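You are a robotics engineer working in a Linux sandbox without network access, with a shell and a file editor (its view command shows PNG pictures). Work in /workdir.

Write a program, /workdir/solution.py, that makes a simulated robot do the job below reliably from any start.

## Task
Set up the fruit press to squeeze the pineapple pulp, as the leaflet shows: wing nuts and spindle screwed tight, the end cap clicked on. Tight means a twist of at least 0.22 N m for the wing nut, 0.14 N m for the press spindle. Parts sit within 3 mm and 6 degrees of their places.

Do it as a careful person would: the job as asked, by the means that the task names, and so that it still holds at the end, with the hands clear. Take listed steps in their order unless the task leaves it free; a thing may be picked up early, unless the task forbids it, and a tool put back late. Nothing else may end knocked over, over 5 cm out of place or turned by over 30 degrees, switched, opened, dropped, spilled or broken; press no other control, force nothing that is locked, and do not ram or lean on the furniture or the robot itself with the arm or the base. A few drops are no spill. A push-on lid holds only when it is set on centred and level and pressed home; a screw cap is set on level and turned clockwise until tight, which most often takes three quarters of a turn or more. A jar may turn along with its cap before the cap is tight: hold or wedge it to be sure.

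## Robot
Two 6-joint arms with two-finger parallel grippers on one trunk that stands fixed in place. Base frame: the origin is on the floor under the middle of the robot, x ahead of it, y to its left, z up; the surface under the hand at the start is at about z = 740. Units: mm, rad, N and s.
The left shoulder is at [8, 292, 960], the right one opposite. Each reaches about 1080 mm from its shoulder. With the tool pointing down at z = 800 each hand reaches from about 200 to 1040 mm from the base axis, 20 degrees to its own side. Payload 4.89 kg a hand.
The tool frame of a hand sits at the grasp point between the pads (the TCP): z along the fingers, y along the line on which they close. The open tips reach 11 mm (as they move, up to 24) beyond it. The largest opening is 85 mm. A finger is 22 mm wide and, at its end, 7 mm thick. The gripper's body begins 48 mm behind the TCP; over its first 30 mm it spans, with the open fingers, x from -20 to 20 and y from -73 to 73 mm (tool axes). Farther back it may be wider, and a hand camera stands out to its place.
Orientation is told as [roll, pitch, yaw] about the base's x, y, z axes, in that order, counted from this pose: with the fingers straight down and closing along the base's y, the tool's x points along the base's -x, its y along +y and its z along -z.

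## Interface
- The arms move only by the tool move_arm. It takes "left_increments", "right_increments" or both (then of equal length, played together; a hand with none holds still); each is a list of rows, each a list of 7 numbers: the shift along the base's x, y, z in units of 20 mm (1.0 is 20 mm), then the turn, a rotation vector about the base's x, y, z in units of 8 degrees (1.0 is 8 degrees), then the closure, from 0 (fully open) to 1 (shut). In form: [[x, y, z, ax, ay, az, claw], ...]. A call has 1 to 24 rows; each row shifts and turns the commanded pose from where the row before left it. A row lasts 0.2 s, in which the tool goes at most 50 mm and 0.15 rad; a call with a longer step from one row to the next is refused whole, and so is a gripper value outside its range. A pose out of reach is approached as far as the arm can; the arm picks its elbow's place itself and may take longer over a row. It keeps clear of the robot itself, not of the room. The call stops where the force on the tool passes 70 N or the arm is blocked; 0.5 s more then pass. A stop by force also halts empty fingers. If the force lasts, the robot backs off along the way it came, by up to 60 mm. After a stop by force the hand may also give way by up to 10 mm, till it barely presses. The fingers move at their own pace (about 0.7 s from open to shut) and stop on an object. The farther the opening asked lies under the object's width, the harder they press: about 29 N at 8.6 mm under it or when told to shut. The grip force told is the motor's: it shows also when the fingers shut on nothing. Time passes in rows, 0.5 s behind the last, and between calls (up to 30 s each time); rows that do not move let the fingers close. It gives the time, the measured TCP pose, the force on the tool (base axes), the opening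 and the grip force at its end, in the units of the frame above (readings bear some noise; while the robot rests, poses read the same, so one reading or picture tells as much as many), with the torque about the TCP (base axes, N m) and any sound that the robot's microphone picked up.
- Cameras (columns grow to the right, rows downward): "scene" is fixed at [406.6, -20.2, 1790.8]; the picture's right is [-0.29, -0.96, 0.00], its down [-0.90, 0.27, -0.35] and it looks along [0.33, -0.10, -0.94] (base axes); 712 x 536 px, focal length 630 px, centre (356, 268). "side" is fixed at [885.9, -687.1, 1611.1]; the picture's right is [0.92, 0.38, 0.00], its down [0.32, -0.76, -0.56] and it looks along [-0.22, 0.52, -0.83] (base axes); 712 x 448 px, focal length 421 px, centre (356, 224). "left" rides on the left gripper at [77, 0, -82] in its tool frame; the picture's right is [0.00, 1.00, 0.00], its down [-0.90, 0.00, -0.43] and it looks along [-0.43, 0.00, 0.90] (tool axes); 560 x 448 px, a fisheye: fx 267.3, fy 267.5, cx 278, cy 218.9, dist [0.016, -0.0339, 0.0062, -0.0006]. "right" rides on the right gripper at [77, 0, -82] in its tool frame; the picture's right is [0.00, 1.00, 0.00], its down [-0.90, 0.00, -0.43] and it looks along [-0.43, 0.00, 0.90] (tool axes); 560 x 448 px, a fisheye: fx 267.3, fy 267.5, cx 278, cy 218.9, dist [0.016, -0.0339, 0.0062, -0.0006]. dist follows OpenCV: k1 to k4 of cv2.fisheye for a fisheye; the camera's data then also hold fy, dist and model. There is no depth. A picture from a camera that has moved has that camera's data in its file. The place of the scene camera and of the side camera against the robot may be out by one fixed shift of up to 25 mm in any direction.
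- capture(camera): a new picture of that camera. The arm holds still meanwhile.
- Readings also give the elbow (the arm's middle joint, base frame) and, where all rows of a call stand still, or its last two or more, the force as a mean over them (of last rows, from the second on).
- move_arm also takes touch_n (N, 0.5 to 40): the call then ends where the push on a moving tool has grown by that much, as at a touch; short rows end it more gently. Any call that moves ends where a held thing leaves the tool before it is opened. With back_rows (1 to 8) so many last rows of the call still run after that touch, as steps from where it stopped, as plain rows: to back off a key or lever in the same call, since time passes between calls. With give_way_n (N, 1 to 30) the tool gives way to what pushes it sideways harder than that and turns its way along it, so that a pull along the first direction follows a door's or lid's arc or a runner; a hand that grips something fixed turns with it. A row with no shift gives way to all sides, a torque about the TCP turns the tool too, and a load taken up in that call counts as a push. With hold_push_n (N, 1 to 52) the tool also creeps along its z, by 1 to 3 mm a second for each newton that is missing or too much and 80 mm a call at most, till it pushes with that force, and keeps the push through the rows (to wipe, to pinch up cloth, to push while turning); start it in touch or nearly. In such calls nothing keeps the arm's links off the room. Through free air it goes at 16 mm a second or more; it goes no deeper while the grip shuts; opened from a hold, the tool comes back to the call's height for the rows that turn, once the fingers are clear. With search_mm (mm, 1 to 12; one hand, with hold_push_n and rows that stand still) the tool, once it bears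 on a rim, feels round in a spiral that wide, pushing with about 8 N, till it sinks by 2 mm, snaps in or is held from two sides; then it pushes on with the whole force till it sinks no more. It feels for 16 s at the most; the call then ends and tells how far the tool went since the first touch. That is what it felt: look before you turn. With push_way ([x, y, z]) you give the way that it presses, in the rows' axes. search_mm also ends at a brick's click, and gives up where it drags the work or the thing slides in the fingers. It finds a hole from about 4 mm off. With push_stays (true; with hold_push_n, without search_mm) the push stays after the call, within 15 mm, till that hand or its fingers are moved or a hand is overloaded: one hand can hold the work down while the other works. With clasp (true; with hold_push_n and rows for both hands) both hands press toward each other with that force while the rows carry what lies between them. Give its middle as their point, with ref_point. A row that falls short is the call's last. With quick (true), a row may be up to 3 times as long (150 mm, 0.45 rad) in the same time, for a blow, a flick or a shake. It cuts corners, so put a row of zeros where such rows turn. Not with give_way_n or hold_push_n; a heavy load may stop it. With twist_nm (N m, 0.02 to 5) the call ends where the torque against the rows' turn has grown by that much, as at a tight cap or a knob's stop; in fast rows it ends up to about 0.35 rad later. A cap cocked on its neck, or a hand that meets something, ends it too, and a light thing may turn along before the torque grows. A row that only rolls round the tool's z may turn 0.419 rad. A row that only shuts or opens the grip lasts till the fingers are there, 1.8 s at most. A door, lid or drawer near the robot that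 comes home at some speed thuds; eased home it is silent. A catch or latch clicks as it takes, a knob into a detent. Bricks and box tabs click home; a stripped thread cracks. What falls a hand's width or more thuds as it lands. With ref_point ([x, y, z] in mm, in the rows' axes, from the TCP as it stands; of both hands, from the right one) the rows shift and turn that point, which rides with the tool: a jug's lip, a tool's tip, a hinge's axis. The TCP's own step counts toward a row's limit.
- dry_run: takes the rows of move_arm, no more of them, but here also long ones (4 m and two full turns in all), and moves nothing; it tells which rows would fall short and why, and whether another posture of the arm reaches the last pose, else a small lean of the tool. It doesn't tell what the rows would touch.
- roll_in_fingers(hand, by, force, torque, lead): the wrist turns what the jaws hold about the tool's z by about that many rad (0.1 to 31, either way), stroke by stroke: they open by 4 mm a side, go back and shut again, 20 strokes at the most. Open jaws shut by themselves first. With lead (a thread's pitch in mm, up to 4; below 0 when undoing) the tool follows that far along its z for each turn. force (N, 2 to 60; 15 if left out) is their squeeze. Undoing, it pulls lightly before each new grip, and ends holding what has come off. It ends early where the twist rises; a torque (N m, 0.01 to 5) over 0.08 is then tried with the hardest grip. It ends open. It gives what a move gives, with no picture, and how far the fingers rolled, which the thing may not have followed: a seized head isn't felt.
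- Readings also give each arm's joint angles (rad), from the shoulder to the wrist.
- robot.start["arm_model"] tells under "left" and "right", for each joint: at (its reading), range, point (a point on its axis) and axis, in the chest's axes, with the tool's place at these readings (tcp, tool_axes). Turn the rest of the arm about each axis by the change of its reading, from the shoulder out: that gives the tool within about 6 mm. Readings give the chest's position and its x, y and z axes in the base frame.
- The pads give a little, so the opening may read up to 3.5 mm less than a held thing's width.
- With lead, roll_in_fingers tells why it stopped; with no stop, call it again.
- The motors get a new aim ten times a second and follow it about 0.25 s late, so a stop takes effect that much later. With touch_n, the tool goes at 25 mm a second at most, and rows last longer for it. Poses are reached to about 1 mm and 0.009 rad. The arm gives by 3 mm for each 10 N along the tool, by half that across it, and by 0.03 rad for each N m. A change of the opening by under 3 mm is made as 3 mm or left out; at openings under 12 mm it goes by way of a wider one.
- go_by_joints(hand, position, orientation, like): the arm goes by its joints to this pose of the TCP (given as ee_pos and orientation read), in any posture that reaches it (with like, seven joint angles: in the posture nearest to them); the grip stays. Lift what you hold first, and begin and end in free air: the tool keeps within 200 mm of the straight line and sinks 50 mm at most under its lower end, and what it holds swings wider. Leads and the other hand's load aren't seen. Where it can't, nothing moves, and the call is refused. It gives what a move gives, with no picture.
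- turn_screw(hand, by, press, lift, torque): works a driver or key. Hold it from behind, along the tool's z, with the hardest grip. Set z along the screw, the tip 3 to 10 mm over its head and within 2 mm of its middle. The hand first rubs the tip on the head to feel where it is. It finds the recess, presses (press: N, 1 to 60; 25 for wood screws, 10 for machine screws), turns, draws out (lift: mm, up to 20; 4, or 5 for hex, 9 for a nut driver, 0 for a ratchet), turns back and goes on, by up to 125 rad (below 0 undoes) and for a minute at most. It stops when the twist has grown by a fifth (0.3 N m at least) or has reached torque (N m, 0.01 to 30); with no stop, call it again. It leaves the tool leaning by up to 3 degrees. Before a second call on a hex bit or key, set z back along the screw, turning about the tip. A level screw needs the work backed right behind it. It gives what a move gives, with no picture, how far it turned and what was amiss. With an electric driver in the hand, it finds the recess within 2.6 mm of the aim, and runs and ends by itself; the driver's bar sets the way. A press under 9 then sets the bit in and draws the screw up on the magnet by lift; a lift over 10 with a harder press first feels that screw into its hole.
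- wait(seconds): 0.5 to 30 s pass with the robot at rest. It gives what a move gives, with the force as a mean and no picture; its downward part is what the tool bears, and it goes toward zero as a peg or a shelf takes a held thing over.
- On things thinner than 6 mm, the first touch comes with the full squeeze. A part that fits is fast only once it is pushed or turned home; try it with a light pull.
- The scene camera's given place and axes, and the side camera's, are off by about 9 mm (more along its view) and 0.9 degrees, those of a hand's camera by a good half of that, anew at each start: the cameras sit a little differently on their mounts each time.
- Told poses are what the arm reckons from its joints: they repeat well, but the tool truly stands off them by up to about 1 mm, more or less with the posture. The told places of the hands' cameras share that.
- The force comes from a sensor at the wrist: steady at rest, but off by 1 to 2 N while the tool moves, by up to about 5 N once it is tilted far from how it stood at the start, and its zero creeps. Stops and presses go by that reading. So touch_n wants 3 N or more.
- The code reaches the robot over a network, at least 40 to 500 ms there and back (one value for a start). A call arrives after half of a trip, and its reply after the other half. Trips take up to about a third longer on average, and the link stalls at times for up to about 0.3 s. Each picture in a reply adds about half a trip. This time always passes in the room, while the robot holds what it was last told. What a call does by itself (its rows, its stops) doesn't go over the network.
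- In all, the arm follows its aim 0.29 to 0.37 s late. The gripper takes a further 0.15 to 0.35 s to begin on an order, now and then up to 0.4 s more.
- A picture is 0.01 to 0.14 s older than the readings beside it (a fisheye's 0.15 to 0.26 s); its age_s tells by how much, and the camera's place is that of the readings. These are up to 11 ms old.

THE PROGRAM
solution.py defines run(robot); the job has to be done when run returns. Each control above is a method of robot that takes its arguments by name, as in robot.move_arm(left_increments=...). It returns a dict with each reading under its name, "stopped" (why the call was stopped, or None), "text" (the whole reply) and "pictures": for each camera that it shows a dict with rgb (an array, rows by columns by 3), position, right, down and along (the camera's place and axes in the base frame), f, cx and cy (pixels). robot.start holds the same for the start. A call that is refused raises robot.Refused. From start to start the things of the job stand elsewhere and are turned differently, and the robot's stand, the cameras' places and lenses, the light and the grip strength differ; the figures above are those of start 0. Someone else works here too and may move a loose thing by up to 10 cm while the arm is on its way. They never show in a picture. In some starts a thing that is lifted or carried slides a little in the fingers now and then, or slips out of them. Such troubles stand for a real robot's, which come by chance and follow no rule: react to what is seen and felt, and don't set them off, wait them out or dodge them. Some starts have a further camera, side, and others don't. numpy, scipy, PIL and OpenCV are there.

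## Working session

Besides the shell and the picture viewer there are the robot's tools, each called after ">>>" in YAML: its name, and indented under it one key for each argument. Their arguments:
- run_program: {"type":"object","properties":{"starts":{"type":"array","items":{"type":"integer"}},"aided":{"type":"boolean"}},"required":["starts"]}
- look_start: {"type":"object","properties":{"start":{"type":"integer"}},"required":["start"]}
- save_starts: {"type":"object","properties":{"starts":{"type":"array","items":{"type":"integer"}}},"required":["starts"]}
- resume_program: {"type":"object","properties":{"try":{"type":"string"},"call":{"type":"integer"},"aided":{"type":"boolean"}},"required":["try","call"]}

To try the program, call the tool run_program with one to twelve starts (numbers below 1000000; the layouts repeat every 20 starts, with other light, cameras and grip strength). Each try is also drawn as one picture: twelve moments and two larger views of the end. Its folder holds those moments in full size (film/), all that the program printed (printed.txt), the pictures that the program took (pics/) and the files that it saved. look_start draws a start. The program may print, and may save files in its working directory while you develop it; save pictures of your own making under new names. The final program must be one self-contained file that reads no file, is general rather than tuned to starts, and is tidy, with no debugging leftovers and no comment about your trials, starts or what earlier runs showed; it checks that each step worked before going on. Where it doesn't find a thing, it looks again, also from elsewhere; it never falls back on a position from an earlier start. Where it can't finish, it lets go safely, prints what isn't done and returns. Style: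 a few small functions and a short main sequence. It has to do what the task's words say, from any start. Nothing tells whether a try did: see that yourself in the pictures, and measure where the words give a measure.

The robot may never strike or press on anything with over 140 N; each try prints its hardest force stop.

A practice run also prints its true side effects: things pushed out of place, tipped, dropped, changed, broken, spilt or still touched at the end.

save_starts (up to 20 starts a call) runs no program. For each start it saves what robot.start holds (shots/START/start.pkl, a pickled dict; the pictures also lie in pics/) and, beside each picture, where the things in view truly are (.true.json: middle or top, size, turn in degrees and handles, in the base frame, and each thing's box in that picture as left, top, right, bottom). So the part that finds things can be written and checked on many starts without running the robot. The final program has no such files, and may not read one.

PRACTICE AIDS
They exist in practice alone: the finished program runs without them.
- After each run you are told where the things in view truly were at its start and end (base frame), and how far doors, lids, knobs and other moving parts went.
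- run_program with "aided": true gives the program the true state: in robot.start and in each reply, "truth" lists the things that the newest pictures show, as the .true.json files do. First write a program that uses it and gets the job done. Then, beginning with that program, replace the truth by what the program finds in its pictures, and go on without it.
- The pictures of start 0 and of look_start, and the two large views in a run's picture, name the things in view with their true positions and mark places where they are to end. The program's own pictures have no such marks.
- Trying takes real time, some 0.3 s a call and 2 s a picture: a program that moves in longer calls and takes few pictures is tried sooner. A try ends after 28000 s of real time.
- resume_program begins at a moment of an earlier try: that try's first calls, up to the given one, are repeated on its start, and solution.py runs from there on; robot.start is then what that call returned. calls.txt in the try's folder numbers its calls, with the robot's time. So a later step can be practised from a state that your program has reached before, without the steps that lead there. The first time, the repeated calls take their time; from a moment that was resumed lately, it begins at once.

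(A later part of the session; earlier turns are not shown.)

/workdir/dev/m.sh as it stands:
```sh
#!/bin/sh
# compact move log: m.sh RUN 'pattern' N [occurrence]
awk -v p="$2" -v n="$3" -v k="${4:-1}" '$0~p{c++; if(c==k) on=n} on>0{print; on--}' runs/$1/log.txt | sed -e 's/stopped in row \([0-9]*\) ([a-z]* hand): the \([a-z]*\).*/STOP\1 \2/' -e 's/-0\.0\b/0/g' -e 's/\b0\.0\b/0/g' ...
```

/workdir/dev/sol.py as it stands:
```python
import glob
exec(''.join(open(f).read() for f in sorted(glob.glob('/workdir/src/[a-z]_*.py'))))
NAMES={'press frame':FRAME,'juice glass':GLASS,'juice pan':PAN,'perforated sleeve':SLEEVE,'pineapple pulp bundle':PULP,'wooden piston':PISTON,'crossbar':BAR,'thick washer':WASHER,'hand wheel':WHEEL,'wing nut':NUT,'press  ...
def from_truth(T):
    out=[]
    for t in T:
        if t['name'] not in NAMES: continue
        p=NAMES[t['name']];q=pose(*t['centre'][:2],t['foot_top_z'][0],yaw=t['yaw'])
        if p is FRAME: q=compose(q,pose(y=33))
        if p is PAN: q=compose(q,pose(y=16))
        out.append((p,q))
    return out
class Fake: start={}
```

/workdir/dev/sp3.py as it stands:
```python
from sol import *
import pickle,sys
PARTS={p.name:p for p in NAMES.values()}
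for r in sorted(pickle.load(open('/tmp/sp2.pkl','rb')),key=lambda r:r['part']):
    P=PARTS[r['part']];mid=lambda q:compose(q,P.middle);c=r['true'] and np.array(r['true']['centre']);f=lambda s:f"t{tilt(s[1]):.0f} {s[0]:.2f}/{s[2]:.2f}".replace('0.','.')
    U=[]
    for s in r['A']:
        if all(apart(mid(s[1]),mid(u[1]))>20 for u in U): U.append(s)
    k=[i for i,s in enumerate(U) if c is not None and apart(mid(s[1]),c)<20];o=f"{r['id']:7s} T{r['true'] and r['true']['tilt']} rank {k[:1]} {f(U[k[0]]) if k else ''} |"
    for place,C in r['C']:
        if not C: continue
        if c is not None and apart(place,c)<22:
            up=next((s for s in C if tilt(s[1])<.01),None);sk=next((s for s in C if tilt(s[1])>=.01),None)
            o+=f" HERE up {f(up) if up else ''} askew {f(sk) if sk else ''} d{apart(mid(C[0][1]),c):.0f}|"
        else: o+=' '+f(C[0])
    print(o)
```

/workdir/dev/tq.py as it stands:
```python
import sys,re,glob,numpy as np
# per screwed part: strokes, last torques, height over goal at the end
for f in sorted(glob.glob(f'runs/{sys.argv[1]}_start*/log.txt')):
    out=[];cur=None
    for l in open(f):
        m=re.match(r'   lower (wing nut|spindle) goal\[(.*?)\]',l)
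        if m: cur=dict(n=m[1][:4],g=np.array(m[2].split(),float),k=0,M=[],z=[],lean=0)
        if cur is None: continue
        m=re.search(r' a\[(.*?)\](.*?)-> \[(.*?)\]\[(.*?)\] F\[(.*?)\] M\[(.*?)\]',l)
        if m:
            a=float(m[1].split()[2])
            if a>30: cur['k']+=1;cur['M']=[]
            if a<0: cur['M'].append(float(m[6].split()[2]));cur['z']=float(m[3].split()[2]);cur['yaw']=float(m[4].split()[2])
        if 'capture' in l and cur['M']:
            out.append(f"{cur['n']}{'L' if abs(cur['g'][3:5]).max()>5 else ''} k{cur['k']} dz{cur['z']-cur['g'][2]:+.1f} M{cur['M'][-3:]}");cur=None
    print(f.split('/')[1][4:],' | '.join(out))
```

```bash
cd /workdir && python3 dev/tq.py 018 | cut -c1-200; dev/m.sh 018_start49 'lower wing nut' 95 | cut -c1-150 | grep -v capture | head -100
```

```text
start44 wing k12 dz-158.0 M[0.29, 0.42, 0.02] | wing k12 dz-95.7 M[0.34, 0.39, 0.01] | spin k7 dz-156.2 M[0.22, 0.44, 0.04]
start45 wing k12 dz+1.5 M[0.31, 0.35, 0.55] | wing k12 dz-96.5 M[0.3, 0.43, 0.03] | spin k8 dz-215.3 M[0.03, 0.01]
start46 wing k12 dz-156.1 M[0.25, 0.44, 0.02] | wing k12 dz-97.2 M[0.32, 0.52, 0.01] | spin k7 dz-156.6 M[0.19, 0.26, 0.01]
start47 wing k12 dz-156.3 M[0.3, 0.5, 0.0] | wing k12 dz-96.3 M[0.22, 0.41, 0.0] | spin k7 dz-157.1 M[0.22, 0.27, 0.0]
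start48 wing k12 dz-155.9 M[0.18, 0.41, 0.02] | wing k12 dz-96.0 M[0.23, 0.4, 0.01] | spin k7 dz-156.2 M[0.24, 0.3, 0.01]
start49 wingL k21 dz+0.6 M[-0.11, -0.15]
start50 wing k12 dz-156.0 M[0.25, 0.5, 0.0] | wing k12 dz-95.6 M[0.23, 0.39, 0.01] | spin k9 dz+75.5 M[-0.02]
start51 wing k12 dz-155.7 M[0.18, 0.34, 0.01] | wing k12 dz-96.3 M[0.25, 0.48, 0.01] | spin k8 dz-169.8 M[0.0]
start52 wing k12 dz-155.7 M[0.34, 0.39, 0.01] | wing k12 dz-95.8 M[0.3, 0.37, 0.02] | spin k8 dz-214.8 M[0.02, 0.02]
start53 wing k12 dz-155.6 M[0.34, 0.4, 0.01] | wing k12 dz-96.9 M[0.21, 0.36, 0.01] | spin k8 dz-179.9 M[0.02]
start54 wing k12 dz-156.2 M[0.51, 0.0, 0.0] | wingL k24 dz-96.4 M[0.36, 0.41, 0.05] | spinL k23 dz+0.1 M[0.24, 0.28, 0.29]
start55 wing k12 dz-155.6 M[0.29, 0.32, 0.01] | wing k12 dz-95.3 M[0.29, 0.44, 0.02] | spin k7 dz-156.6 M[0.24, 0.26, 0.02]
   lower wing nut goal[865.4 -20.5 991.4 0 -22.0 57.9]
#206 3r d[-0.2 -0.2 -8.0] a[-0.1 -0.2 0][865.2 -20.1 1017.2][-0.3 -22.2 58.0] F[-1.7 1.4 -0.4] M[-0.23 -0.23 -0.08] w18.0 g29.4
#207 13r d[0.2 -0.4 -34.8] a[0 0.3 0] touch_n=4[865.0 -20.1 999.2][0.1 -22.0 57.9] F[-2.0 1.5 -0.2] M[-0.21 -0.28 -0.09] w18.0 g29.5 STOP8 force
   lowered wing nut True off[-0.4 0.4 7.8 0.1 0 0.1]
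#208 12r d[-2.8 12.1 -0.3] a[0 0 -90.0] twist_nm=0.16 hold_push_n=4[862.2 -8.2 998.7][0.1 -21.9 -32.3] F[1.6 1.3 3.5] M[-0.20 -0.07 0.00] w18.0 g29.6
#209 1r[862.2 -8.1 998.6][0 -21.9 -32.3] F[0.1 1.0 -0.2] M[-0.16 -0.05 -0.05] w57.7 g0.0
#210 12r d[2.7 -12.1 0] a[0 0 90.0][865.3 -20.9 996.5][-0.2 -21.9 58.0] F[-1.4 1.3 -0.6] M[-0.18 -0.19 -0.08] w57.7 g0.0
#211 1r d[-0.4 0.8 2.2] a[0.2 0.1 -0.2][864.3 -19.8 998.6][0.2 -22.0 57.7] F[-1.5 1.6 0.2] M[-0.27 -0.16 -0.10] w57.7 g0.1
#212 1r[864.9 -20.5 998.8][0.2 -22.1 57.6] F[0.7 0 -0.2] M[-0.21 -0.24 -0.12] w42.0 g30.0
#213 12r d[-2.7 12.1 -0.3] a[0 0 -90.0] twist_nm=0.16[862.1 -8.0 998.7][0.3 -22.0 -32.6] F[0.7 -0.2 0.1] M[-0.16 -0.09 -0.03] w42.0 g29.5
#214 1r[862.1 -8.0 998.7][0.3 -22.0 -32.5] F[-0.3 1.2 -0.4] M[-0.20 -0.10 -0.05] w58.0 g0.1
#215 12r d[2.7 -12.1 0] a[0 0 90.0][864.6 -19.8 998.4][0 -22.1 57.7] F[-1.6 1.5 -0.9] M[-0.22 -0.23 -0.10] w58.0 g0.0
#216 1r d[0.2 -0.4 0.3] a[-0.1 0.1 -0.3][864.7 -19.7 999.3][0 -22.1 57.6] F[-1.7 1.5 -0.5] M[-0.24 -0.23 -0.11] w58.0 g0.1
#217 1r[865.1 -20.0 999.6][0.2 -22.0 57.2] F[0.7 1.4 1.0] M[-0.29 -0.23 -0.15] w18.0 g29.5
#218 12r d[-2.7 12.1 -0.3] a[0 0 -90.0] twist_nm=0.16[862.3 -8.0 999.3][-0.1 -22.0 -32.6] F[1.1 -0.5 0.3] M[-0.20 -0.14 -0.01] w18.0 g29.7
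#219 1r[862.3 -7.9 999.3][-0.1 -22.0 -32.5] F[-0.3 1.1 0.2] M[-0.17 -0.09 -0.04] w58.3 g0.1
#220 12r d[2.7 -12.1 0] a[0 0 90.0][864.9 -20.0 998.9][0.1 -22.0 57.4] F[-1.7 2.0 -0.5] M[-0.30 -0.24 -0.13] w58.3 g0.1
#221 1r d[0.1 -0.1 0.4] a[-0.1 -0.1 -0.1][864.9 -19.9 998.9][0.1 -22.0 57.3] F[-1.8 1.8 -0.5] M[-0.27 -0.25 -0.12] w58.3 g0.2
#222 1r[865.3 -20.2 999.1][0.1 -22.0 57.3] F[-1.8 1.7 -0.5] M[-0.29 -0.29 -0.15] w42.0 g30.0
#223 12r d[-2.7 12.1 -0.3] a[0 0 -90.0] twist_nm=0.16[862.5 -8.2 998.7][0.1 -21.9 -32.6] F[2.1 2.1 0] M[-0.15 -0.05 -0.03] w42.0 g29.8
#224 1r[862.3 -8.1 999.9][0.1 -21.8 -32.6] F[-0.2 1.3 -0.7] M[-0.22 -0.10 -0.06] w58.0 g0.1
#225 12r d[2.7 -12.1 0] a[0 0 90.0][864.8 -19.8 999.6][0 -21.9 57.3] F[-2.1 1.6 -0.3] M[-0.26 -0.27 -0.13] w58.0 g0.1
#226 1r d[0.4 -0.4 -0.9] a[0.1 -0.1 0.1][864.9 -20.3 998.3][0 -21.8 57.2] F[-1.8 1.7 -0.6] M[-0.25 -0.24 -0.12] w58.0 g0.1
#227 1r[864.8 -20.3 998.3][0 -21.8 57.2] F[-2.1 2.0 -0.7] M[-0.27 -0.26 -0.12] w18.0 g30.3
#228 12r d[-2.7 12.1 -0.3] a[0 0 -90.0] twist_nm=0.16[862.1 -8.2 998.0][0.2 -22.2 -32.9] F[0.3 3.5 -0.2] M[-0.20 -0.03 0.01] w18.0 g29.7
#229 1r[862.5 -8.7 998.9][0.2 -22.2 -33.0] F[-0.2 1.5 -0.2] M[-0.22 -0.08 -0.06] w57.7 g0.1
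#230 12r d[2.6 -12.1 0] a[0 0 90.0][865.3 -20.6 998.6][0.2 -22.0 57.4] F[-2.0 2.2 -0.8] M[-0.31 -0.28 -0.13] w57.7 g0.1
#231 1r d[-0.5 0.3 -0.6] a[-0.1 -0.1 -0.4][865.0 -20.4 997.9][-0.2 -22.2 57.0] F[-1.5 1.9 -0.3] M[-0.28 -0.20 -0.10] w57.7 g0.1
#232 1r[864.7 -20.1 997.9][0 -22.2 57.0] F[-1.4 1.8 -0.3] M[-0.21 -0.15 -0.08] w42.0 g29.9
#233 12r d[-2.6 12.1 -0.3] a[0 0 -90.0] twist_nm=0.16[862.2 -7.9 997.4][0.1 -21.9 -33.1] F[1.8 2.7 -0.2] M[-0.12 -0.15 0.04] w42.0 g29.3
#234 1r[862.2 -7.9 997.4][0.1 -21.9 -33.1] F[-0.2 1.0 -0.2] M[-0.17 -0.07 -0.05] w58.0 g0.1
#235 12r d[2.5 -12.1 0] a[0 0 90.0][864.5 -20.8 998.3][-0.3 -22.2 57.3] F[-1.6 1.7 -0.4] M[-0.26 -0.21 -0.11] w58.0 g0.1
#236 1r d[0.2 0.8 -0.9] a[0 0.3 -0.3][865.0 -19.5 996.6][0.2 -21.9 56.5] F[-2.0 1.3 -0.8] M[-0.20 -0.29 -0.11] w58.0 g0.0
#237 1r[865.1 -19.7 996.8][0.2 -21.9 56.5] F[-1.2 1.3 -0.5] M[-0.26 -0.27 -0.12] w18.0 g29.7
#238 12r d[-2.5 12.1 -0.3] a[0 0 -90.0] twist_nm=0.16[862.7 -8.3 996.5][0.1 -22.1 -33.6] F[4.6 -1.6 -0.1] M[-0.33 -0.04 -0.02] w18.0 g29.7
#239 1r[862.7 -8.1 996.5][0.1 -22.1 -33.6] F[0.1 1.2 0] M[-0.20 -0.04 -0.05] w58.3 g0.1
#240 12r d[2.5 -12.1 0] a[0 0 90.0][864.9 -19.5 996.8][0.1 -22.0 56.7] F[-1.9 1.2 -1.0] M[-0.18 -0.28 -0.10] w58.3 g0.0
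#241 1r d[0.2 -0.5 -0.3] a[-0.1 -0.1 -0.3][864.7 -20.7 997.1][0.1 -22.0 56.6] F[-2.1 0.8 -0.9] M[-0.13 -0.31 -0.11] w58.3 g0.0
#242 1r[864.5 -20.5 997.3][0.2 -22.0 56.0] F[-2.7 1.7 -0.6] M[-0.14 -0.25 -0.11] w42.0 g29.8
#243 12r d[-2.5 12.1 -0.3] a[0 0 -90.0] twist_nm=0.16[862.1 -8.0 996.9][0.2 -21.8 -33.6] F[-0.4 1.3 -0.2] M[-0.24 -0.04 -0.02] w42.0 g29.9
#244 1r[862.1 -8.0 996.9][0.2 -21.8 -33.6] F[0 0.9 -0.1] M[-0.16 -0.05 -0.04] w58.0 g0.1
#245 12r d[2.5 -12.1 0] a[0 0 90.0][864.8 -20.5 996.8][0 -21.8 56.3] F[-1.5 1.5 -0.6] M[-0.23 -0.21 -0.09] w58.0 g0.1
#246 1r d[-0.3 0.3 0.1] a[0.1 -0.1 0.2][864.5 -19.6 996.7][0.1 -21.8 56.2] F[-1.4 1.1 -0.5] M[-0.19 -0.19 -0.08] w58.0 g0.1
#247 1r[864.8 -19.9 996.8][0 -21.8 56.5] F[-0.1 0.3 -0.5] M[-0.21 -0.24 -0.13] w18.0 g30.0
#248 12r d[-2.5 12.1 -0.3] a[0 0 -90.0] twist_nm=0.16[862.7 -8.0 996.5][-0.2 -22.1 -33.6] F[3.5 0.3 0.1] M[-0.23 -0.06 -0.01] w18.0 g30.5
#249 1r[862.1 -7.9 996.9][0.2 -22.2 -33.8] F[-0.1 1.3 -0.2] M[-0.22 -0.06 -0.05] w57.7 g0.1
#250 12r d[2.5 -12.1 0] a[0 0 90.0][864.4 -20.0 996.6][0 -22.1 56.5] F[-1.7 1.5 -0.6] M[-0.23 -0.21 -0.10] w57.7 g0.1
#251 1r d[0.5 -0.1 -0.1] a[-0.1 0.1 -0.1][864.7 -19.7 996.5][-0.2 -21.9 56.6] F[-1.7 1.7 -0.6] M[-0.28 -0.24 -0.12] w57.7 g0.1
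#252 1r[864.7 -19.7 996.7][-0.2 -21.9 56.6] F[-1.6 0.9 0.1] M[-0.22 -0.26 -0.11] w42.0 g29.5
#253 12r d[-2.5 12.1 -0.3] a[0 0 -90.0] twist_nm=0.16[862.7 -8.3 996.4][-0.1 -22.1 -33.6] F[1.3 1.0 -0.4] M[-0.31 -0.06 0.02] w42.0 g30.3
#254 1r[862.4 -8.1 996.6][0.1 -21.9 -33.6] F[-0.2 1.2 -0.4] M[-0.20 -0.08 -0.05] w58.0 g0.3
#255 12r d[2.4 -12.1 0] a[0 0 90.0][865.3 -19.8 996.9][0 -22.0 56.5] F[-1.8 1.8 -0.9] M[-0.25 -0.25 -0.12] w58.0 g0.0
#256 1r d[-0.4 -0.3 -0.5] a[0 0 -0.1][865.5 -20.9 996.1][0 -21.9 56.4] F[-1.4 1.7 -0.5] M[-0.26 -0.19 -0.10] w58.0 g0.1
#257 1r[865.0 -20.5 996.1][0.1 -21.9 56.4] F[-3.5 2.6 -0.6] M[-0.24 -0.21 -0.10] w18.0 g29.9
#258 12r d[-2.4 12.1 -0.3] a[0 0 -90.0] twist_nm=0.16[862.3 -8.0 995.8][-0.1 -21.8 -33.8] F[2.1 2.4 0] M[-0.15 -0.06 0.01] w18.0 g29.9
#259 1r[862.3 -8.0 996.0][-0.1 -21.9 -33.8] F[-0.2 1.0 0.3] M[-0.17 -0.06 -0.04] w58.3 g0.0
#260 12r d[2.4 -12.1 0] a[0 0 90.0][864.6 -20.2 995.9][-0.1 -22.0 56.3] F[-1.8 1.5 -0.9] M[-0.22 -0.24 -0.12] w58.3 g0.1
#261 1r d[0.2 -0.1 -0.1] a[0.1 0.1 -0.1][864.6 -20.4 996.1][0.4 -21.8 56.1] F[-1.7 1.7 -0.5] M[-0.28 -0.22 -0.11] w58.3 g0.1
#262 1r[864.6 -20.5 996.3][0.3 -21.8 56.1] F[-1.7 1.3 -0.2] M[-0.27 -0.24 -0.13] w42.0 g29.7
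#263 12r d[-2.4 12.1 -0.3] a[0 0 -90.0] twist_nm=0.16[862.0 -7.8 996.2][0.4 -21.6 -33.6] F[-1.4 2.5 -0.3] M[-0.04 -0.01 -0.01] w42.0 g29.6
#264 1r[862.3 -8.1 996.0][0.2 -21.7 -33.9] F[-0.4 1.0 -0.3] M[-0.18 -0.08 -0.03] w58.0 g0.1
#265 12r d[2.5 -12.1 0] a[0 0 90.0][865.3 -20.0 996.4][-0.1 -21.9 56.1] F[-1.7 1.4 -0.7] M[-0.22 -0.23 -0.11] w58.0 g0.1
#266 1r d[-0.9 -0.1 -0.2] a[0.2 0 0.4][864.2 -20.1 995.4][0.4 -21.7 56.3] F[-1.2 1.3 -0.3] M[-0.21 -0.16 -0.08] w58.0 g0.0
#267 1r[864.7 -20.5 995.6][0.3 -21.7 56.3] F[1.0 0.4 -0.2] M[-0.26 -0.21 -0.11] w18.0 g29.3
#268 12r d[-2.5 12.1 -0.3] a[0 0 -90.0] twist_nm=0.16[861.7 -7.8 995.4][0.3 -22.2 -33.5] F[1.3 3.3 0.2] M[-0.17 0.01 0.01] w18.0 g30.1
#269 1r[861.1 -8.5 996.3][0.3 -22.3 -33.6] F[-0.1 1.0 0.2] M[-0.16 -0.04 -0.04] w58.0 g0.1
#270 12r d[2.5 -12.1 0] a[0 0 90.0][863.9 -20.5 995.8][0.4 -22.2 56.5] F[-2.0 1.3 -0.6] M[-0.22 -0.28 -0.12] w58.0 g0.1
#271 1r d[0.5 0.3 -0.4] a[-0.4 -0.2 -0.2][864.7 -20.5 995.6][0.2 -21.7 56.5] F[-1.8 0.9 -0.5] M[-0.18 -0.24 -0.09] w58.0 g0.1
#272 1r[864.6 -20.5 995.9][0.2 -21.8 56.4] F[-2.0 1.9 -0.2] M[-0.24 -0.17 -0.11] w42.0 g29.7
#273 12r d[-2.5 12.1 -0.3] a[0 0 -90.0] twist_nm=0.16[862.1 -7.9 995.6][0.2 -21.6 -33.6] F[1.6 2.0 0.1] M[-0.12 -0.07 0.03] w42.0 g29.7
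#274 1r[862.1 -7.8 995.6][0 -21.7 -33.5] F[0.1 1.0 -0.4] M[-0.17 -0.04 -0.06] w58.0 g0.0
#275 12r d[2.5 -12.1 0] a[0 0 90.0][865.0 -20.6 995.2][0 -22.0 56.6] F[-2.0 1.3 -0.8] M[-0.20 -0.27 -0.11] w58.0 g0.0
#276 1r d[-0.5 0.4 0.4] a[0 0 -0.2][864.7 -20.3 995.3][-0.1 -21.8 56.4] F[-2.2 1.5 -0.5] M[-0.23 -0.29 -0.13] w58.0 g0.1
#277 1r[864.8 -20.3 995.4][-0.1 -21.8 56.4] F[-1.5 1.2 -0.5] M[-0.24 -0.27 -0.13] w18.0 g30.1
#278 12r d[-2.5 12.1 -0.3] a[0 0 -90.0] twist_nm=0.16[862.2 -7.8 995.2][-0.2 -22.1 -33.8] F[4.0 1.3 0.2] M[-0.26 -0.02 -0.02] w18.0 g29.8
#279 1r[861.0 -7.6 996.2][0 -21.8 -33.6] F[-0.1 1.0 -0.3] M[-0.18 -0.06 -0.04] w58.0 g0.1
#280 12r d[2.4 -12.1 0] a[0 0 90.0][864.0 -20.1 996.2][-0.3 -21.7 56.3] F[-1.8 1.7 -0.5] M[-0.26 -0.23 -0.13] w58.0 g0.1
#281 1r d[0.7 -0.1 -1.0] a[0.4 0.1 0][865.1 -20.0 994.7][0 -22.1 56.1] F[-1.5 1.6 -0.2] M[-0.28 -0.19 -0.10] w58.0 g0.0
#282 1r[865.1 -19.9 995.0][0 -22.1 56.1] F[-2.0 1.5 0.1] M[-0.27 -0.24 -0.14] w42.0 g30.2
#283 12r d[-2.4 12.1 -0.3] a[0 0 -90.0] twist_nm=0.16[862.8 -7.9 994.6][0 -21.9 -33.9] F[0 -1.5 -0.1] M[-0.15 -0.06 -0.03] w42.0 g30.2
#284 1r[862.7 -7.6 994.8][0 -22.0 -33.9] F[0 0.6 0] M[-0.12 -0.04 -0.03] w58.0 g0.0
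#285 12r d[2.4 -12.1 0] a[0 0 90.0][865.0 -20.1 995.4][0.2 -22.2 56.2] F[-1.6 1.5 -0.2] M[-0.28 -0.18 -0.10] w58.0 g0.1
#286 1r d[0.1 0.2 -0.8] a[-0.3 -0.1 -0.2][864.8 -20.0 993.9][-0.1 -21.7 55.9] F[-1.7 1.0 -0.7] M[-0.17 -0.24 -0.09] w58.0 g0.0
#287 1r[864.8 -20.0 993.9][0 -21.8 56.0] F[-2.1 1.5 -0.9] M[-0.21 -0.25 -0.10] w18.0 g30.2
#288 12r d[-2.4 12.1 -0.3] a[0 0 -90.0] twist_nm=0.16[862.7 -8.0 993.9][-0.2 -21.8 -33.7] F[0.4 -0.8 0.2] M[-0.17 -0.06 -0.02] w18.0 g30.1
#289 1r[862.6 -7.8 993.9][-0.2 -21.9 -33.7] F[-0.4 1.1 0.2] M[-0.18 -0.08 -0.05] w58.3 g0.1
#290 12r d[2.4 -12.1 0] a[0 0 90.0][864.7 -19.9 994.8][-0.2 -21.9 56.1] F[-1.7 1.6 -0.7] M[-0.26 -0.23 -0.12] w58.3 g0.0
#291 1r d[0.2 -0.2 -0.9] a[0.2 0.1 0.3][864.7 -20.0 993.7][-0.1 -21.9 56.5] F[-1.5 1.6 -0.8] M[-0.26 -0.20 -0.11] w58.3 g0.1
#292 1r[864.7 -20.1 993.9][-0.2 -21.9 56.4] F[-1.6 1.4 -0.5] M[-0.27 -0.25 -0.15] w42.0 g30.1
#293 12r d[-2.4 12.1 -0.3] a[0 0 -90.0] twist_nm=0.16[862.3 -8.1 993.4][0 -21.9 -33.5] F[-0.2 0.4 -0.2] M[-0.14 -0.10 0.00] w42.0 g29.9
#294 1r[862.3 -8.1 993.4][0 -21.9 -33.5] F[-0.5 0.9 0] M[-0.17 -0.11 -0.04] w57.7 g0.0
#295 12r d[2.5 -12.1 0] a[0 0 90.0][865.3 -19.9 993.1][-0.2 -22.0 56.4] F[-1.7 1.4 -0.6] M[-0.21 -0.22 -0.10] w57.7 g0.0
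#296 1r d[-0.6 -0.3 0.3] a[0.1 0.1 0.1][864.5 -19.9 993.1][0.3 -21.7 56.1] F[-1.5 1.2 -0.4] M[-0.20 -0.20 -0.08] w57.7 g0.1
#297 1r[864.6 -20.2 993.6][0.3 -21.7 56.1] F[0.1 0.7 -0.1] M[-0.22 -0.22 -0.09] w18.0 g29.7
#298 12r d[-2.5 12.1 -0.3] a[0 0 -90.0] twist_nm=0.16[861.8 -7.9 993.2][0.4 -22.2 -33.7] F[-0.7 0.8 -0.2] M[-0.17 -0.13 0.01] w18.0 g29.6
```

```bash
cd /workdir/dev && cat /tmp/sp2.txt; python3 sp3.py
```

```text
32cap   T86 rank [0] t43 1.13/.64 | HERE up t0 1.08/.57 askew t6 1.11/.65 d0|
33cap   TNone rank []  | t1 1.45/.74
35cap   T180 rank [0] t0 1.47/.67 | HERE up t0 1.44/.65 askew t3 1.43/.71 d1|
37cap   TNone rank []  | t0 1.45/.67
40cap   TNone rank []  | t1 1.40/.71
43cap   TNone rank []  | t0 1.42/.67
33cros  T6 rank [0] t6 1.25/.91 | HERE up t0 1.10/.56 askew t7 1.29/.92 d1|
35cros  T33 rank [0] t34 1.38/.87 | HERE up t0 1.00/.42 askew t34 1.39/.87 d1|
37cros  T6 rank [0] t6 1.30/.91 | HERE up t0 1.07/.51 askew t6 1.31/.91 d1|
40cros  T32 rank [0] t31 1.42/.91 | HERE up t0 .85/.33 askew t30 1.42/.90 d1|
43cros  TNone rank []  | t45 .50/.33 t6 1.27/.90
32glas  T86 rank [0] t85 1.04/.71 | HERE up t0 .46/.25 askew t85 .94/.63 d1| t96 .45/.29 t72 .59/.42 t90 .53/.44 t99 .48/.38 t89 .59/.34 t68 .47/.27 t97 .52/.36
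33glas  T87 rank [0] t86 1.02/.68 | HERE up t0 .54/.28 askew t86 .91/.59 d1| t90 .48/.37 t102 .47/.29 t90 .47/.30
35glas  T86 rank [0] t90 .88/.59 | HERE up t0 .54/.31 askew t87 .85/.59 d1| t105 .49/.34
37glas  T86 rank [0] t87 .95/.67 | HERE up t0 .54/.35 askew t86 .87/.61 d0| t39 .60/.43 t97 .38/.29 t22 .38/.20 t102 .74/.45 t87 .52/.35 t102 .58/.35 t105 .50/.35
40glas  T0 rank [0] t0 1.23/.72 | HERE up t0 1.24/.71 askew t0 1.20/.74 d0| t71 .48/.30 t93 .39/.26 t83 .36/.27
32pulp  T0 rank [0] t6 1.58/.94 | HERE up t0 1.44/.80 askew t4 1.45/.86 d1|
33pulp  T0 rank [0] t0 1.62/.95 | HERE up t0 1.49/.88 askew t1 1.45/.88 d1|
35pulp  T0 rank [0] t0 1.66/.96 | HERE up t0 1.54/.90 askew t2 1.52/.93 d0|
37pulp  T23 rank [0] t14 1.35/.88 | HERE up t0 1.14/.69 askew t21 1.29/.84 d0|
40pulp  T0 rank [0] t0 1.61/.93 | HERE up t0 1.51/.87 askew t1 1.48/.89 d1|
43pulp  T0 rank [0] t7 1.61/.97 | HERE up t0 1.45/.83 askew t2 1.43/.85 d0|
32slee  T90 rank [0] t90 1.07/.76 | HERE up t0 .45/.30 askew t90 .94/.68 d1|
33slee  T90 rank [0] t90 .97/.71 | HERE up t0 .43/.35 askew t90 .90/.66 d0|
35slee  T90 rank [1] t73 .63/.37 | t90 .63/.36 t92 .57/.35 HERE up t0 .41/.27 askew t90 .93/.67 d1| t96 .35/.26
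37slee  T90 rank [0] t91 .69/.37 | HERE up t0 .42/.27 askew t99 .59/.32 d10| HERE up t0 .40/.24 askew t89 .55/.28 d5| t98 .44/.26 t96 .62/.36 t102 .50/.41 t74 .57/.39 t101 .54/.34 HERE up t0 .38/.24 askew t99 .57/.30 d10|
40slee  T90 rank [0] t90 1.13/.79 | HERE up t0 .38/.28 askew t90 .96/.69 d1|
43slee  T90 rank [0] t89 1.06/.79 | HERE up t0 .38/.27 askew t90 .91/.69 d1|
32spin  T0 rank [0] t5 1.17/.78 | HERE up t0 1.13/.70 askew t1 1.14/.77 d0|
33spin  T82 rank [1] t83 .69/.48 | HERE up t0 .27/.18 askew t82 .71/.52 d2| t99 .69/.52 t0 .41/.32 t92 .39/.29
35spin  T0 rank [0] t0 1.21/.79 | HERE up t0 1.15/.80 askew t2 1.09/.81 d0|
37spin  T0 rank [0] t0 1.32/.85 | HERE up t0 1.26/.86 askew t1 1.22/.86 d1|
32wash  T27 rank [0] t30 1.51/.91 | HERE up t0 1.34/.67 askew t29 1.53/.90 d1|
33wash  T31 rank [0] t34 1.32/.88 | HERE up t0 1.16/.59 askew t32 1.39/.87 d1|
35wash  T28 rank [0] t4 1.31/.76 | HERE up t0 1.34/.67 askew t28 1.38/.76 d0|
37wash  T27 rank [0] t35 1.13/.76 | t81 .77/.71 t81 .82/.69 HERE up t0 1.05/.62 askew t31 1.15/.76 d1|
40wash  T24 rank [0] t0 1.25/.81 | HERE up t0 1.19/.64 askew t27 1.31/.85 d1|
43wash  TNone rank []  | t27 1.56/.84
32whee  T15 rank [0] t0 .93/.30 | t71 .43/.30 t45 .37/.23 HERE up t0 1.24/.61 askew t14 1.48/.85 d1|
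33whee  T13 rank [0] t0 1.22/.60 | HERE up t0 1.24/.64 askew t12 1.46/.84 d2|
35whee  T25 rank [0] t0 .88/.35 | t47 .36/.28 HERE up t0 1.07/.52 askew t25 1.34/.76 d0|
37whee  T16 rank [0] t0 .63/.00 | t69 .48/.41 t67 .41/.34 HERE up t0 1.19/.56 askew t16 1.28/.69 d1|
40whee  T41 rank [0] t38 1.42/.88 | HERE up t0 .71/.38 askew t40 1.34/.77 d1|
43whee  TNone rank []  | t17 1.41/.79
32wing  T0 rank [0] t0 1.02/.67 | HERE up t0 1.14/.67 askew t1 .97/.68 d1|
35wing  T0 rank [0] t2 1.05/.69 | HERE up t0 1.05/.63 askew t2 1.00/.64 d1| t11 .66/.47 t18 .67/.49 t0 .59/.36
37wing  T0 rank [0] t0 .95/.62 | HERE up t0 1.05/.63 askew t3 .91/.64 d1| t0 .51/.33 t14 .52/.42 t0 .71/.41
40wing  T0 rank [0] t0 .97/.59 | HERE up t0 1.01/.59 askew t1 .95/.63 d1| t18 .65/.43 t0 .46/.30 t0 .54/.31
```

```bash
cd /workdir && awk '/^#30[3-9] |^#31[0-9] /' runs/018_start49/log.txt | cut -c1-330 | sed 's/-0\.0\b/0/g'; grep -n -E 'PRINT|candidates|^== |locate|hold' runs/018_start49/log.txt | tail -22 | cut -c1-220; cat dev/tq.py
```

```text
#303 t732.1 R 12r d[-2.4 12.1 -0.3] a[0 0 -90.0] twist_nm=0.16 -> [861.8 -7.7 992.7][0.2 -22.1 -33.5] F[-0.2 0.4 -0.3] M[-0.18 -0.13 -0.03] w42.0 g29.7
#304 t733.7 R 1r d[0.0 0.0 0.0] a[0.0 0.0 0.0] -> [861.8 -7.7 992.7][0.2 -22.1 -33.5] F[-0.2 0.8 0.1] M[-0.15 -0.06 -0.04] w58.9 g0.1
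#305 t737.2 R 12r d[2.5 -12.1 0.0] a[0 0 90.0] -> [864.3 -19.9 993.0][-0.1 -22.0 56.4] F[-1.7 1.7 -0.9] M[-0.24 -0.23 -0.12] w58.9 g0.0
#306 t738.5 R 1r d[0.1 -0.3 -0.3] a[0.1 0.1 0.1] -> [864.4 -20.0 993.0][-0.1 -22.0 56.3] F[-2.0 1.5 -0.5] M[-0.23 -0.26 -0.13] w58.9 g0.1
#307 t740.6 R 1r d[0.0 0.0 0.0] a[0.0 0.0 0.0] -> [864.7 -20.4 992.0][0.2 -21.9 56.4] F[-1.8 -0.1 -0.7] M[-0.28 -0.35 -0.15] w17.7 g29.5
#308 t744.1 R 12r d[-2.5 12.1 -0.3] a[0.0 0.0 -90.0] twist_nm=0.16 -> [861.9 -7.9 992.0][0.1 -21.8 -33.6] F[2.6 2.1 -0.2] M[-0.06 0.00 -0.02] w16.8 g27.5
#309 t746.0 R 1r d[0.0 0.0 0.0] a[0.0 0.0 0.0] -> [862.0 -8.3 992.5][0.2 -21.8 -33.7] F[0.4 1.0 -0.1] M[-0.18 0.01 -0.07] w58.3 g0.1
#310 t749.4 R 12r d[2.5 -12.1 0.0] a[0.0 0.0 90.0] -> [864.8 -20.5 992.6][0.0 -21.9 56.7] F[-2.0 1.7 -0.9] M[-0.26 -0.27 -0.12] w58.3 g0.0
#311 t750.7 R 1r d[-0.4 0.3 -0.6] a[0.1 -0.1 -0.2] -> [863.9 -19.5 992.3][0.0 -21.8 56.6] F[-1.6 1.6 -1.2] M[-0.23 -0.24 -0.11] w58.3 g0.1
#312 t752.4 R 1r d[0.0 0.0 0.0] a[0.0 0.0 0.0] -> [864.5 -20.6 993.1][0.2 -22.2 56.0] F[1.3 0.2 0.0] M[-0.18 -0.18 -0.15] w40.9 g26.4
#313 t754.1 R 12r d[-2.5 12.1 -0.3] a[0 0 -90.0] twist_nm=0.16 -> [862.3 -17.8 992.0][0.1 -22.0 37.6] F[-1.9 2.2 -0.6] M[-0.32 -0.27 -0.15] w30.4 g0.1 stopped in row 3 (right hand): the held thing left the tool; the commanded pose is now the measured one
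#315 capture scene
#316 t760.1 L 2r d[0.0 0.0 0.0] a[0.0 0.0 0.0] -> [429.0 479.9 1079.1][-0.2 0.0 -0.3] F[0.1 0.3 0.1] M[-0.04 0.01 0.00] w36.5 g0.0
#317 t762.2 L 1r d[0.0 0.0 0.0] a[0.0 0.0 0.0] -> [429.0 479.9 1079.1][-0.2 0.0 -0.3] F[-0.1 0.1 -0.1] M[-0.02 -0.01 0.00] w85.3 g0.0
#318 t764.5 R 6r d[0.0 0.0 48.0] a[0.0 0.0 0.0] -> [862.1 -17.9 1040.5][0.1 -22.0 37.6] F[-1.4 1.6 -1.3] M[-0.24 -0.26 -0.13] w30.4 g0.1
#319 t766.6 R 1r d[0.0 0.0 0.0] a[0.0 0.0 0.0] -> [862.1 -17.9 1040.4][0.1 -22.0 37.6] F[-1.5 1.7 -1.3] M[-0.25 -0.28 -0.14] w84.7 g0.1
469:   candidates wing nut spread 22 14s 0.44/0.26[756 -150 982]t0 0.43/0.27[773 -139 968]t0 0.42/0.26[761 -152 968]t0 0.42/0.26[769 -135 982]t0 
482:   candidates wing nut spread 22 15s 0.51/0.37[960 -150 983]t60 0.50/0.31[969 -151 982]t0 0.47/0.28[958 -148 982]t0 0.44/0.24[964 -131 982]t0 
496:   candidates wing nut spread 22 21s 0.51/0.38[758 -100 750]t0 0.48/0.29[761 -104 982]t0 0.46/0.28[752 -108 968]t0 0.45/0.27[750 -122 968]t0 
515:   candidates wing nut spread (350, 620) 91s 0.81/0.51[506 -426 959]t10 0.75/0.47[794 540 756]t0 0.75/0.42[507 -429 968]t0 0.75/0.45[765 541 750]t0 
526:   candidates wing nut spread 22 12s 0.44/0.35[510 -434 982]t22 0.43/0.30[527 -406 750]t0 0.42/0.28[527 -411 758]t0 0.42/0.27[524 -436 982]t0 
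542:   candidates wing nut spread 22 9s 0.74/0.57[814 534 971]t18 0.73/0.54[810 532 986]t20 0.67/0.50[798 523 981]t17 0.60/0.43[805 515 980]t8 
558:   candidates wing nut spread 22 10s 0.68/0.53[750 518 988]t12 0.64/0.49[748 522 979]t14 0.60/0.41[766 524 982]t0 0.58/0.40[749 524 982]t0 
574:   candidates wing nut spread 22 11s 0.61/0.43[656 547 752]t12 0.59/0.37[657 541 750]t0 0.58/0.37[646 532 982]t0 0.58/0.34[668 541 750]t0 
575:== wing nut at [818 534 961 -18 -1 89]: left grasp[19.1 -0.0 31.5 0.0 -38.0 180.0] yaw 174
582:   hold wing nut share 0.17 stay 0.17 [-5.0 0.0 -36.2 -0.0 -38.0 180.0]  at[818.3 534.3 961.5 -18.5 -1.0 88.9] 
584:PRINT Setback: the fingers missed the wing nut.
595:   candidates wing nut spread 140 17s 0.66/0.47[702 540 756]t4 0.64/0.40[887 668 750]t0 0.62/0.36[701 538 750]t0 0.58/0.33[686 544 750]t0 
609:   candidates wing nut spread 22 13s 0.57/0.42[701 540 756]t3 0.55/0.33[699 540 750]t0 0.54/0.32[680 540 750]t0 0.53/0.37[695 542 751]t7 
625:   candidates wing nut spread 22 14s 0.52/0.33[885 651 750]t0 0.49/0.31[885 670 750]t0 0.49/0.32[887 684 750]t0 0.46/0.33[886 671 750]t6 
636:   candidates wing nut spread 22 12s 0.58/0.36[758 540 750]t0 0.56/0.34[735 540 750]t0 0.55/0.40[756 540 757]t5 0.54/0.33[771 540 750]t0 
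644:   candidates wing nut spread 22 12s 0.50/0.37[834 569 747]t29 0.49/0.33[843 584 750]t0 0.48/0.35[844 597 752]t13 0.46/0.31[835 574 750]t0 
663:   candidates wing nut spread (350, 620) 75s 0.82/0.51[509 -427 960]t23 0.80/0.49[510 375 979]t5 0.78/0.46[511 374 981]t56 0.77/0.48[611 539 766]t0 
674:   candidates wing nut spread 22 10s 0.47/0.33[531 -407 766]t0 0.47/0.34[531 -425 766]t0 0.47/0.35[531 -404 758]t0 0.44/0.35[529 -448 758]t0 
682:   candidates wing nut spread 22 9s 0.37/0.27[520 364 982]t0 0.37/0.25[530 354 982]t0 0.35/0.26[505 396 750]t0 0.34/0.23[531 376 982]t0 
698:   candidates wing nut spread 22 11s 0.59/0.41[630 519 984]t43 0.58/0.36[611 541 750]t0 0.58/0.37[634 541 750]t0 0.53/0.34[623 541 750]t0 
709:   candidates wing nut spread 22 9s 0.58/0.43[815 545 740]t14 0.53/0.31[810 548 750]t0 0.51/0.30[821 540 750]t0 0.50/0.33[816 547 753]t14 
710:PRINT Stopped: the wing nut is not to be seen. Not done: wing nut, wing nut, spindle, wheel, cap.
import sys,re,glob,numpy as np
# per screwed part: strokes, last torques, height over goal at the end
for f in sorted(glob.glob(f'runs/{sys.argv[1]}_start*/log.txt')):
    out=[];cur=None
    for l in open(f):
        m=re.match(r'   lower (wing nut|spindle) goal\[(.*?)\]',l)
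        if m: cur=dict(n=m[1][:4],g=np.array(m[2].split(),float),k=0,M=[],z=[],lean=0)
        if cur is None: continue
        m=re.search(r' a\[(.*?)\](.*?)-> \[(.*?)\]\[(.*?)\] F\[(.*?)\] M\[(.*?)\]',l)
        if m:
            a=float(m[1].split()[2])
            if a>30: cur['k']+=1;cur['M']=[]
            if a<0: cur['M'].append(float(m[6].split()[2]));cur['z']=float(m[3].split()[2]);cur['yaw']=float(m[4].split()[2])
        if 'capture' in l and cur['M']:
            out.append(f"{cur['n']}{'L' if abs(cur['g'][3:5]).max()>5 else ''} k{cur['k']} dz{cur['z']-cur['g'][2]:+.1f} M{cur['M'][-3:]}");cur=None
    print(f.split('/')[1][4:],' | '.join(out))
```

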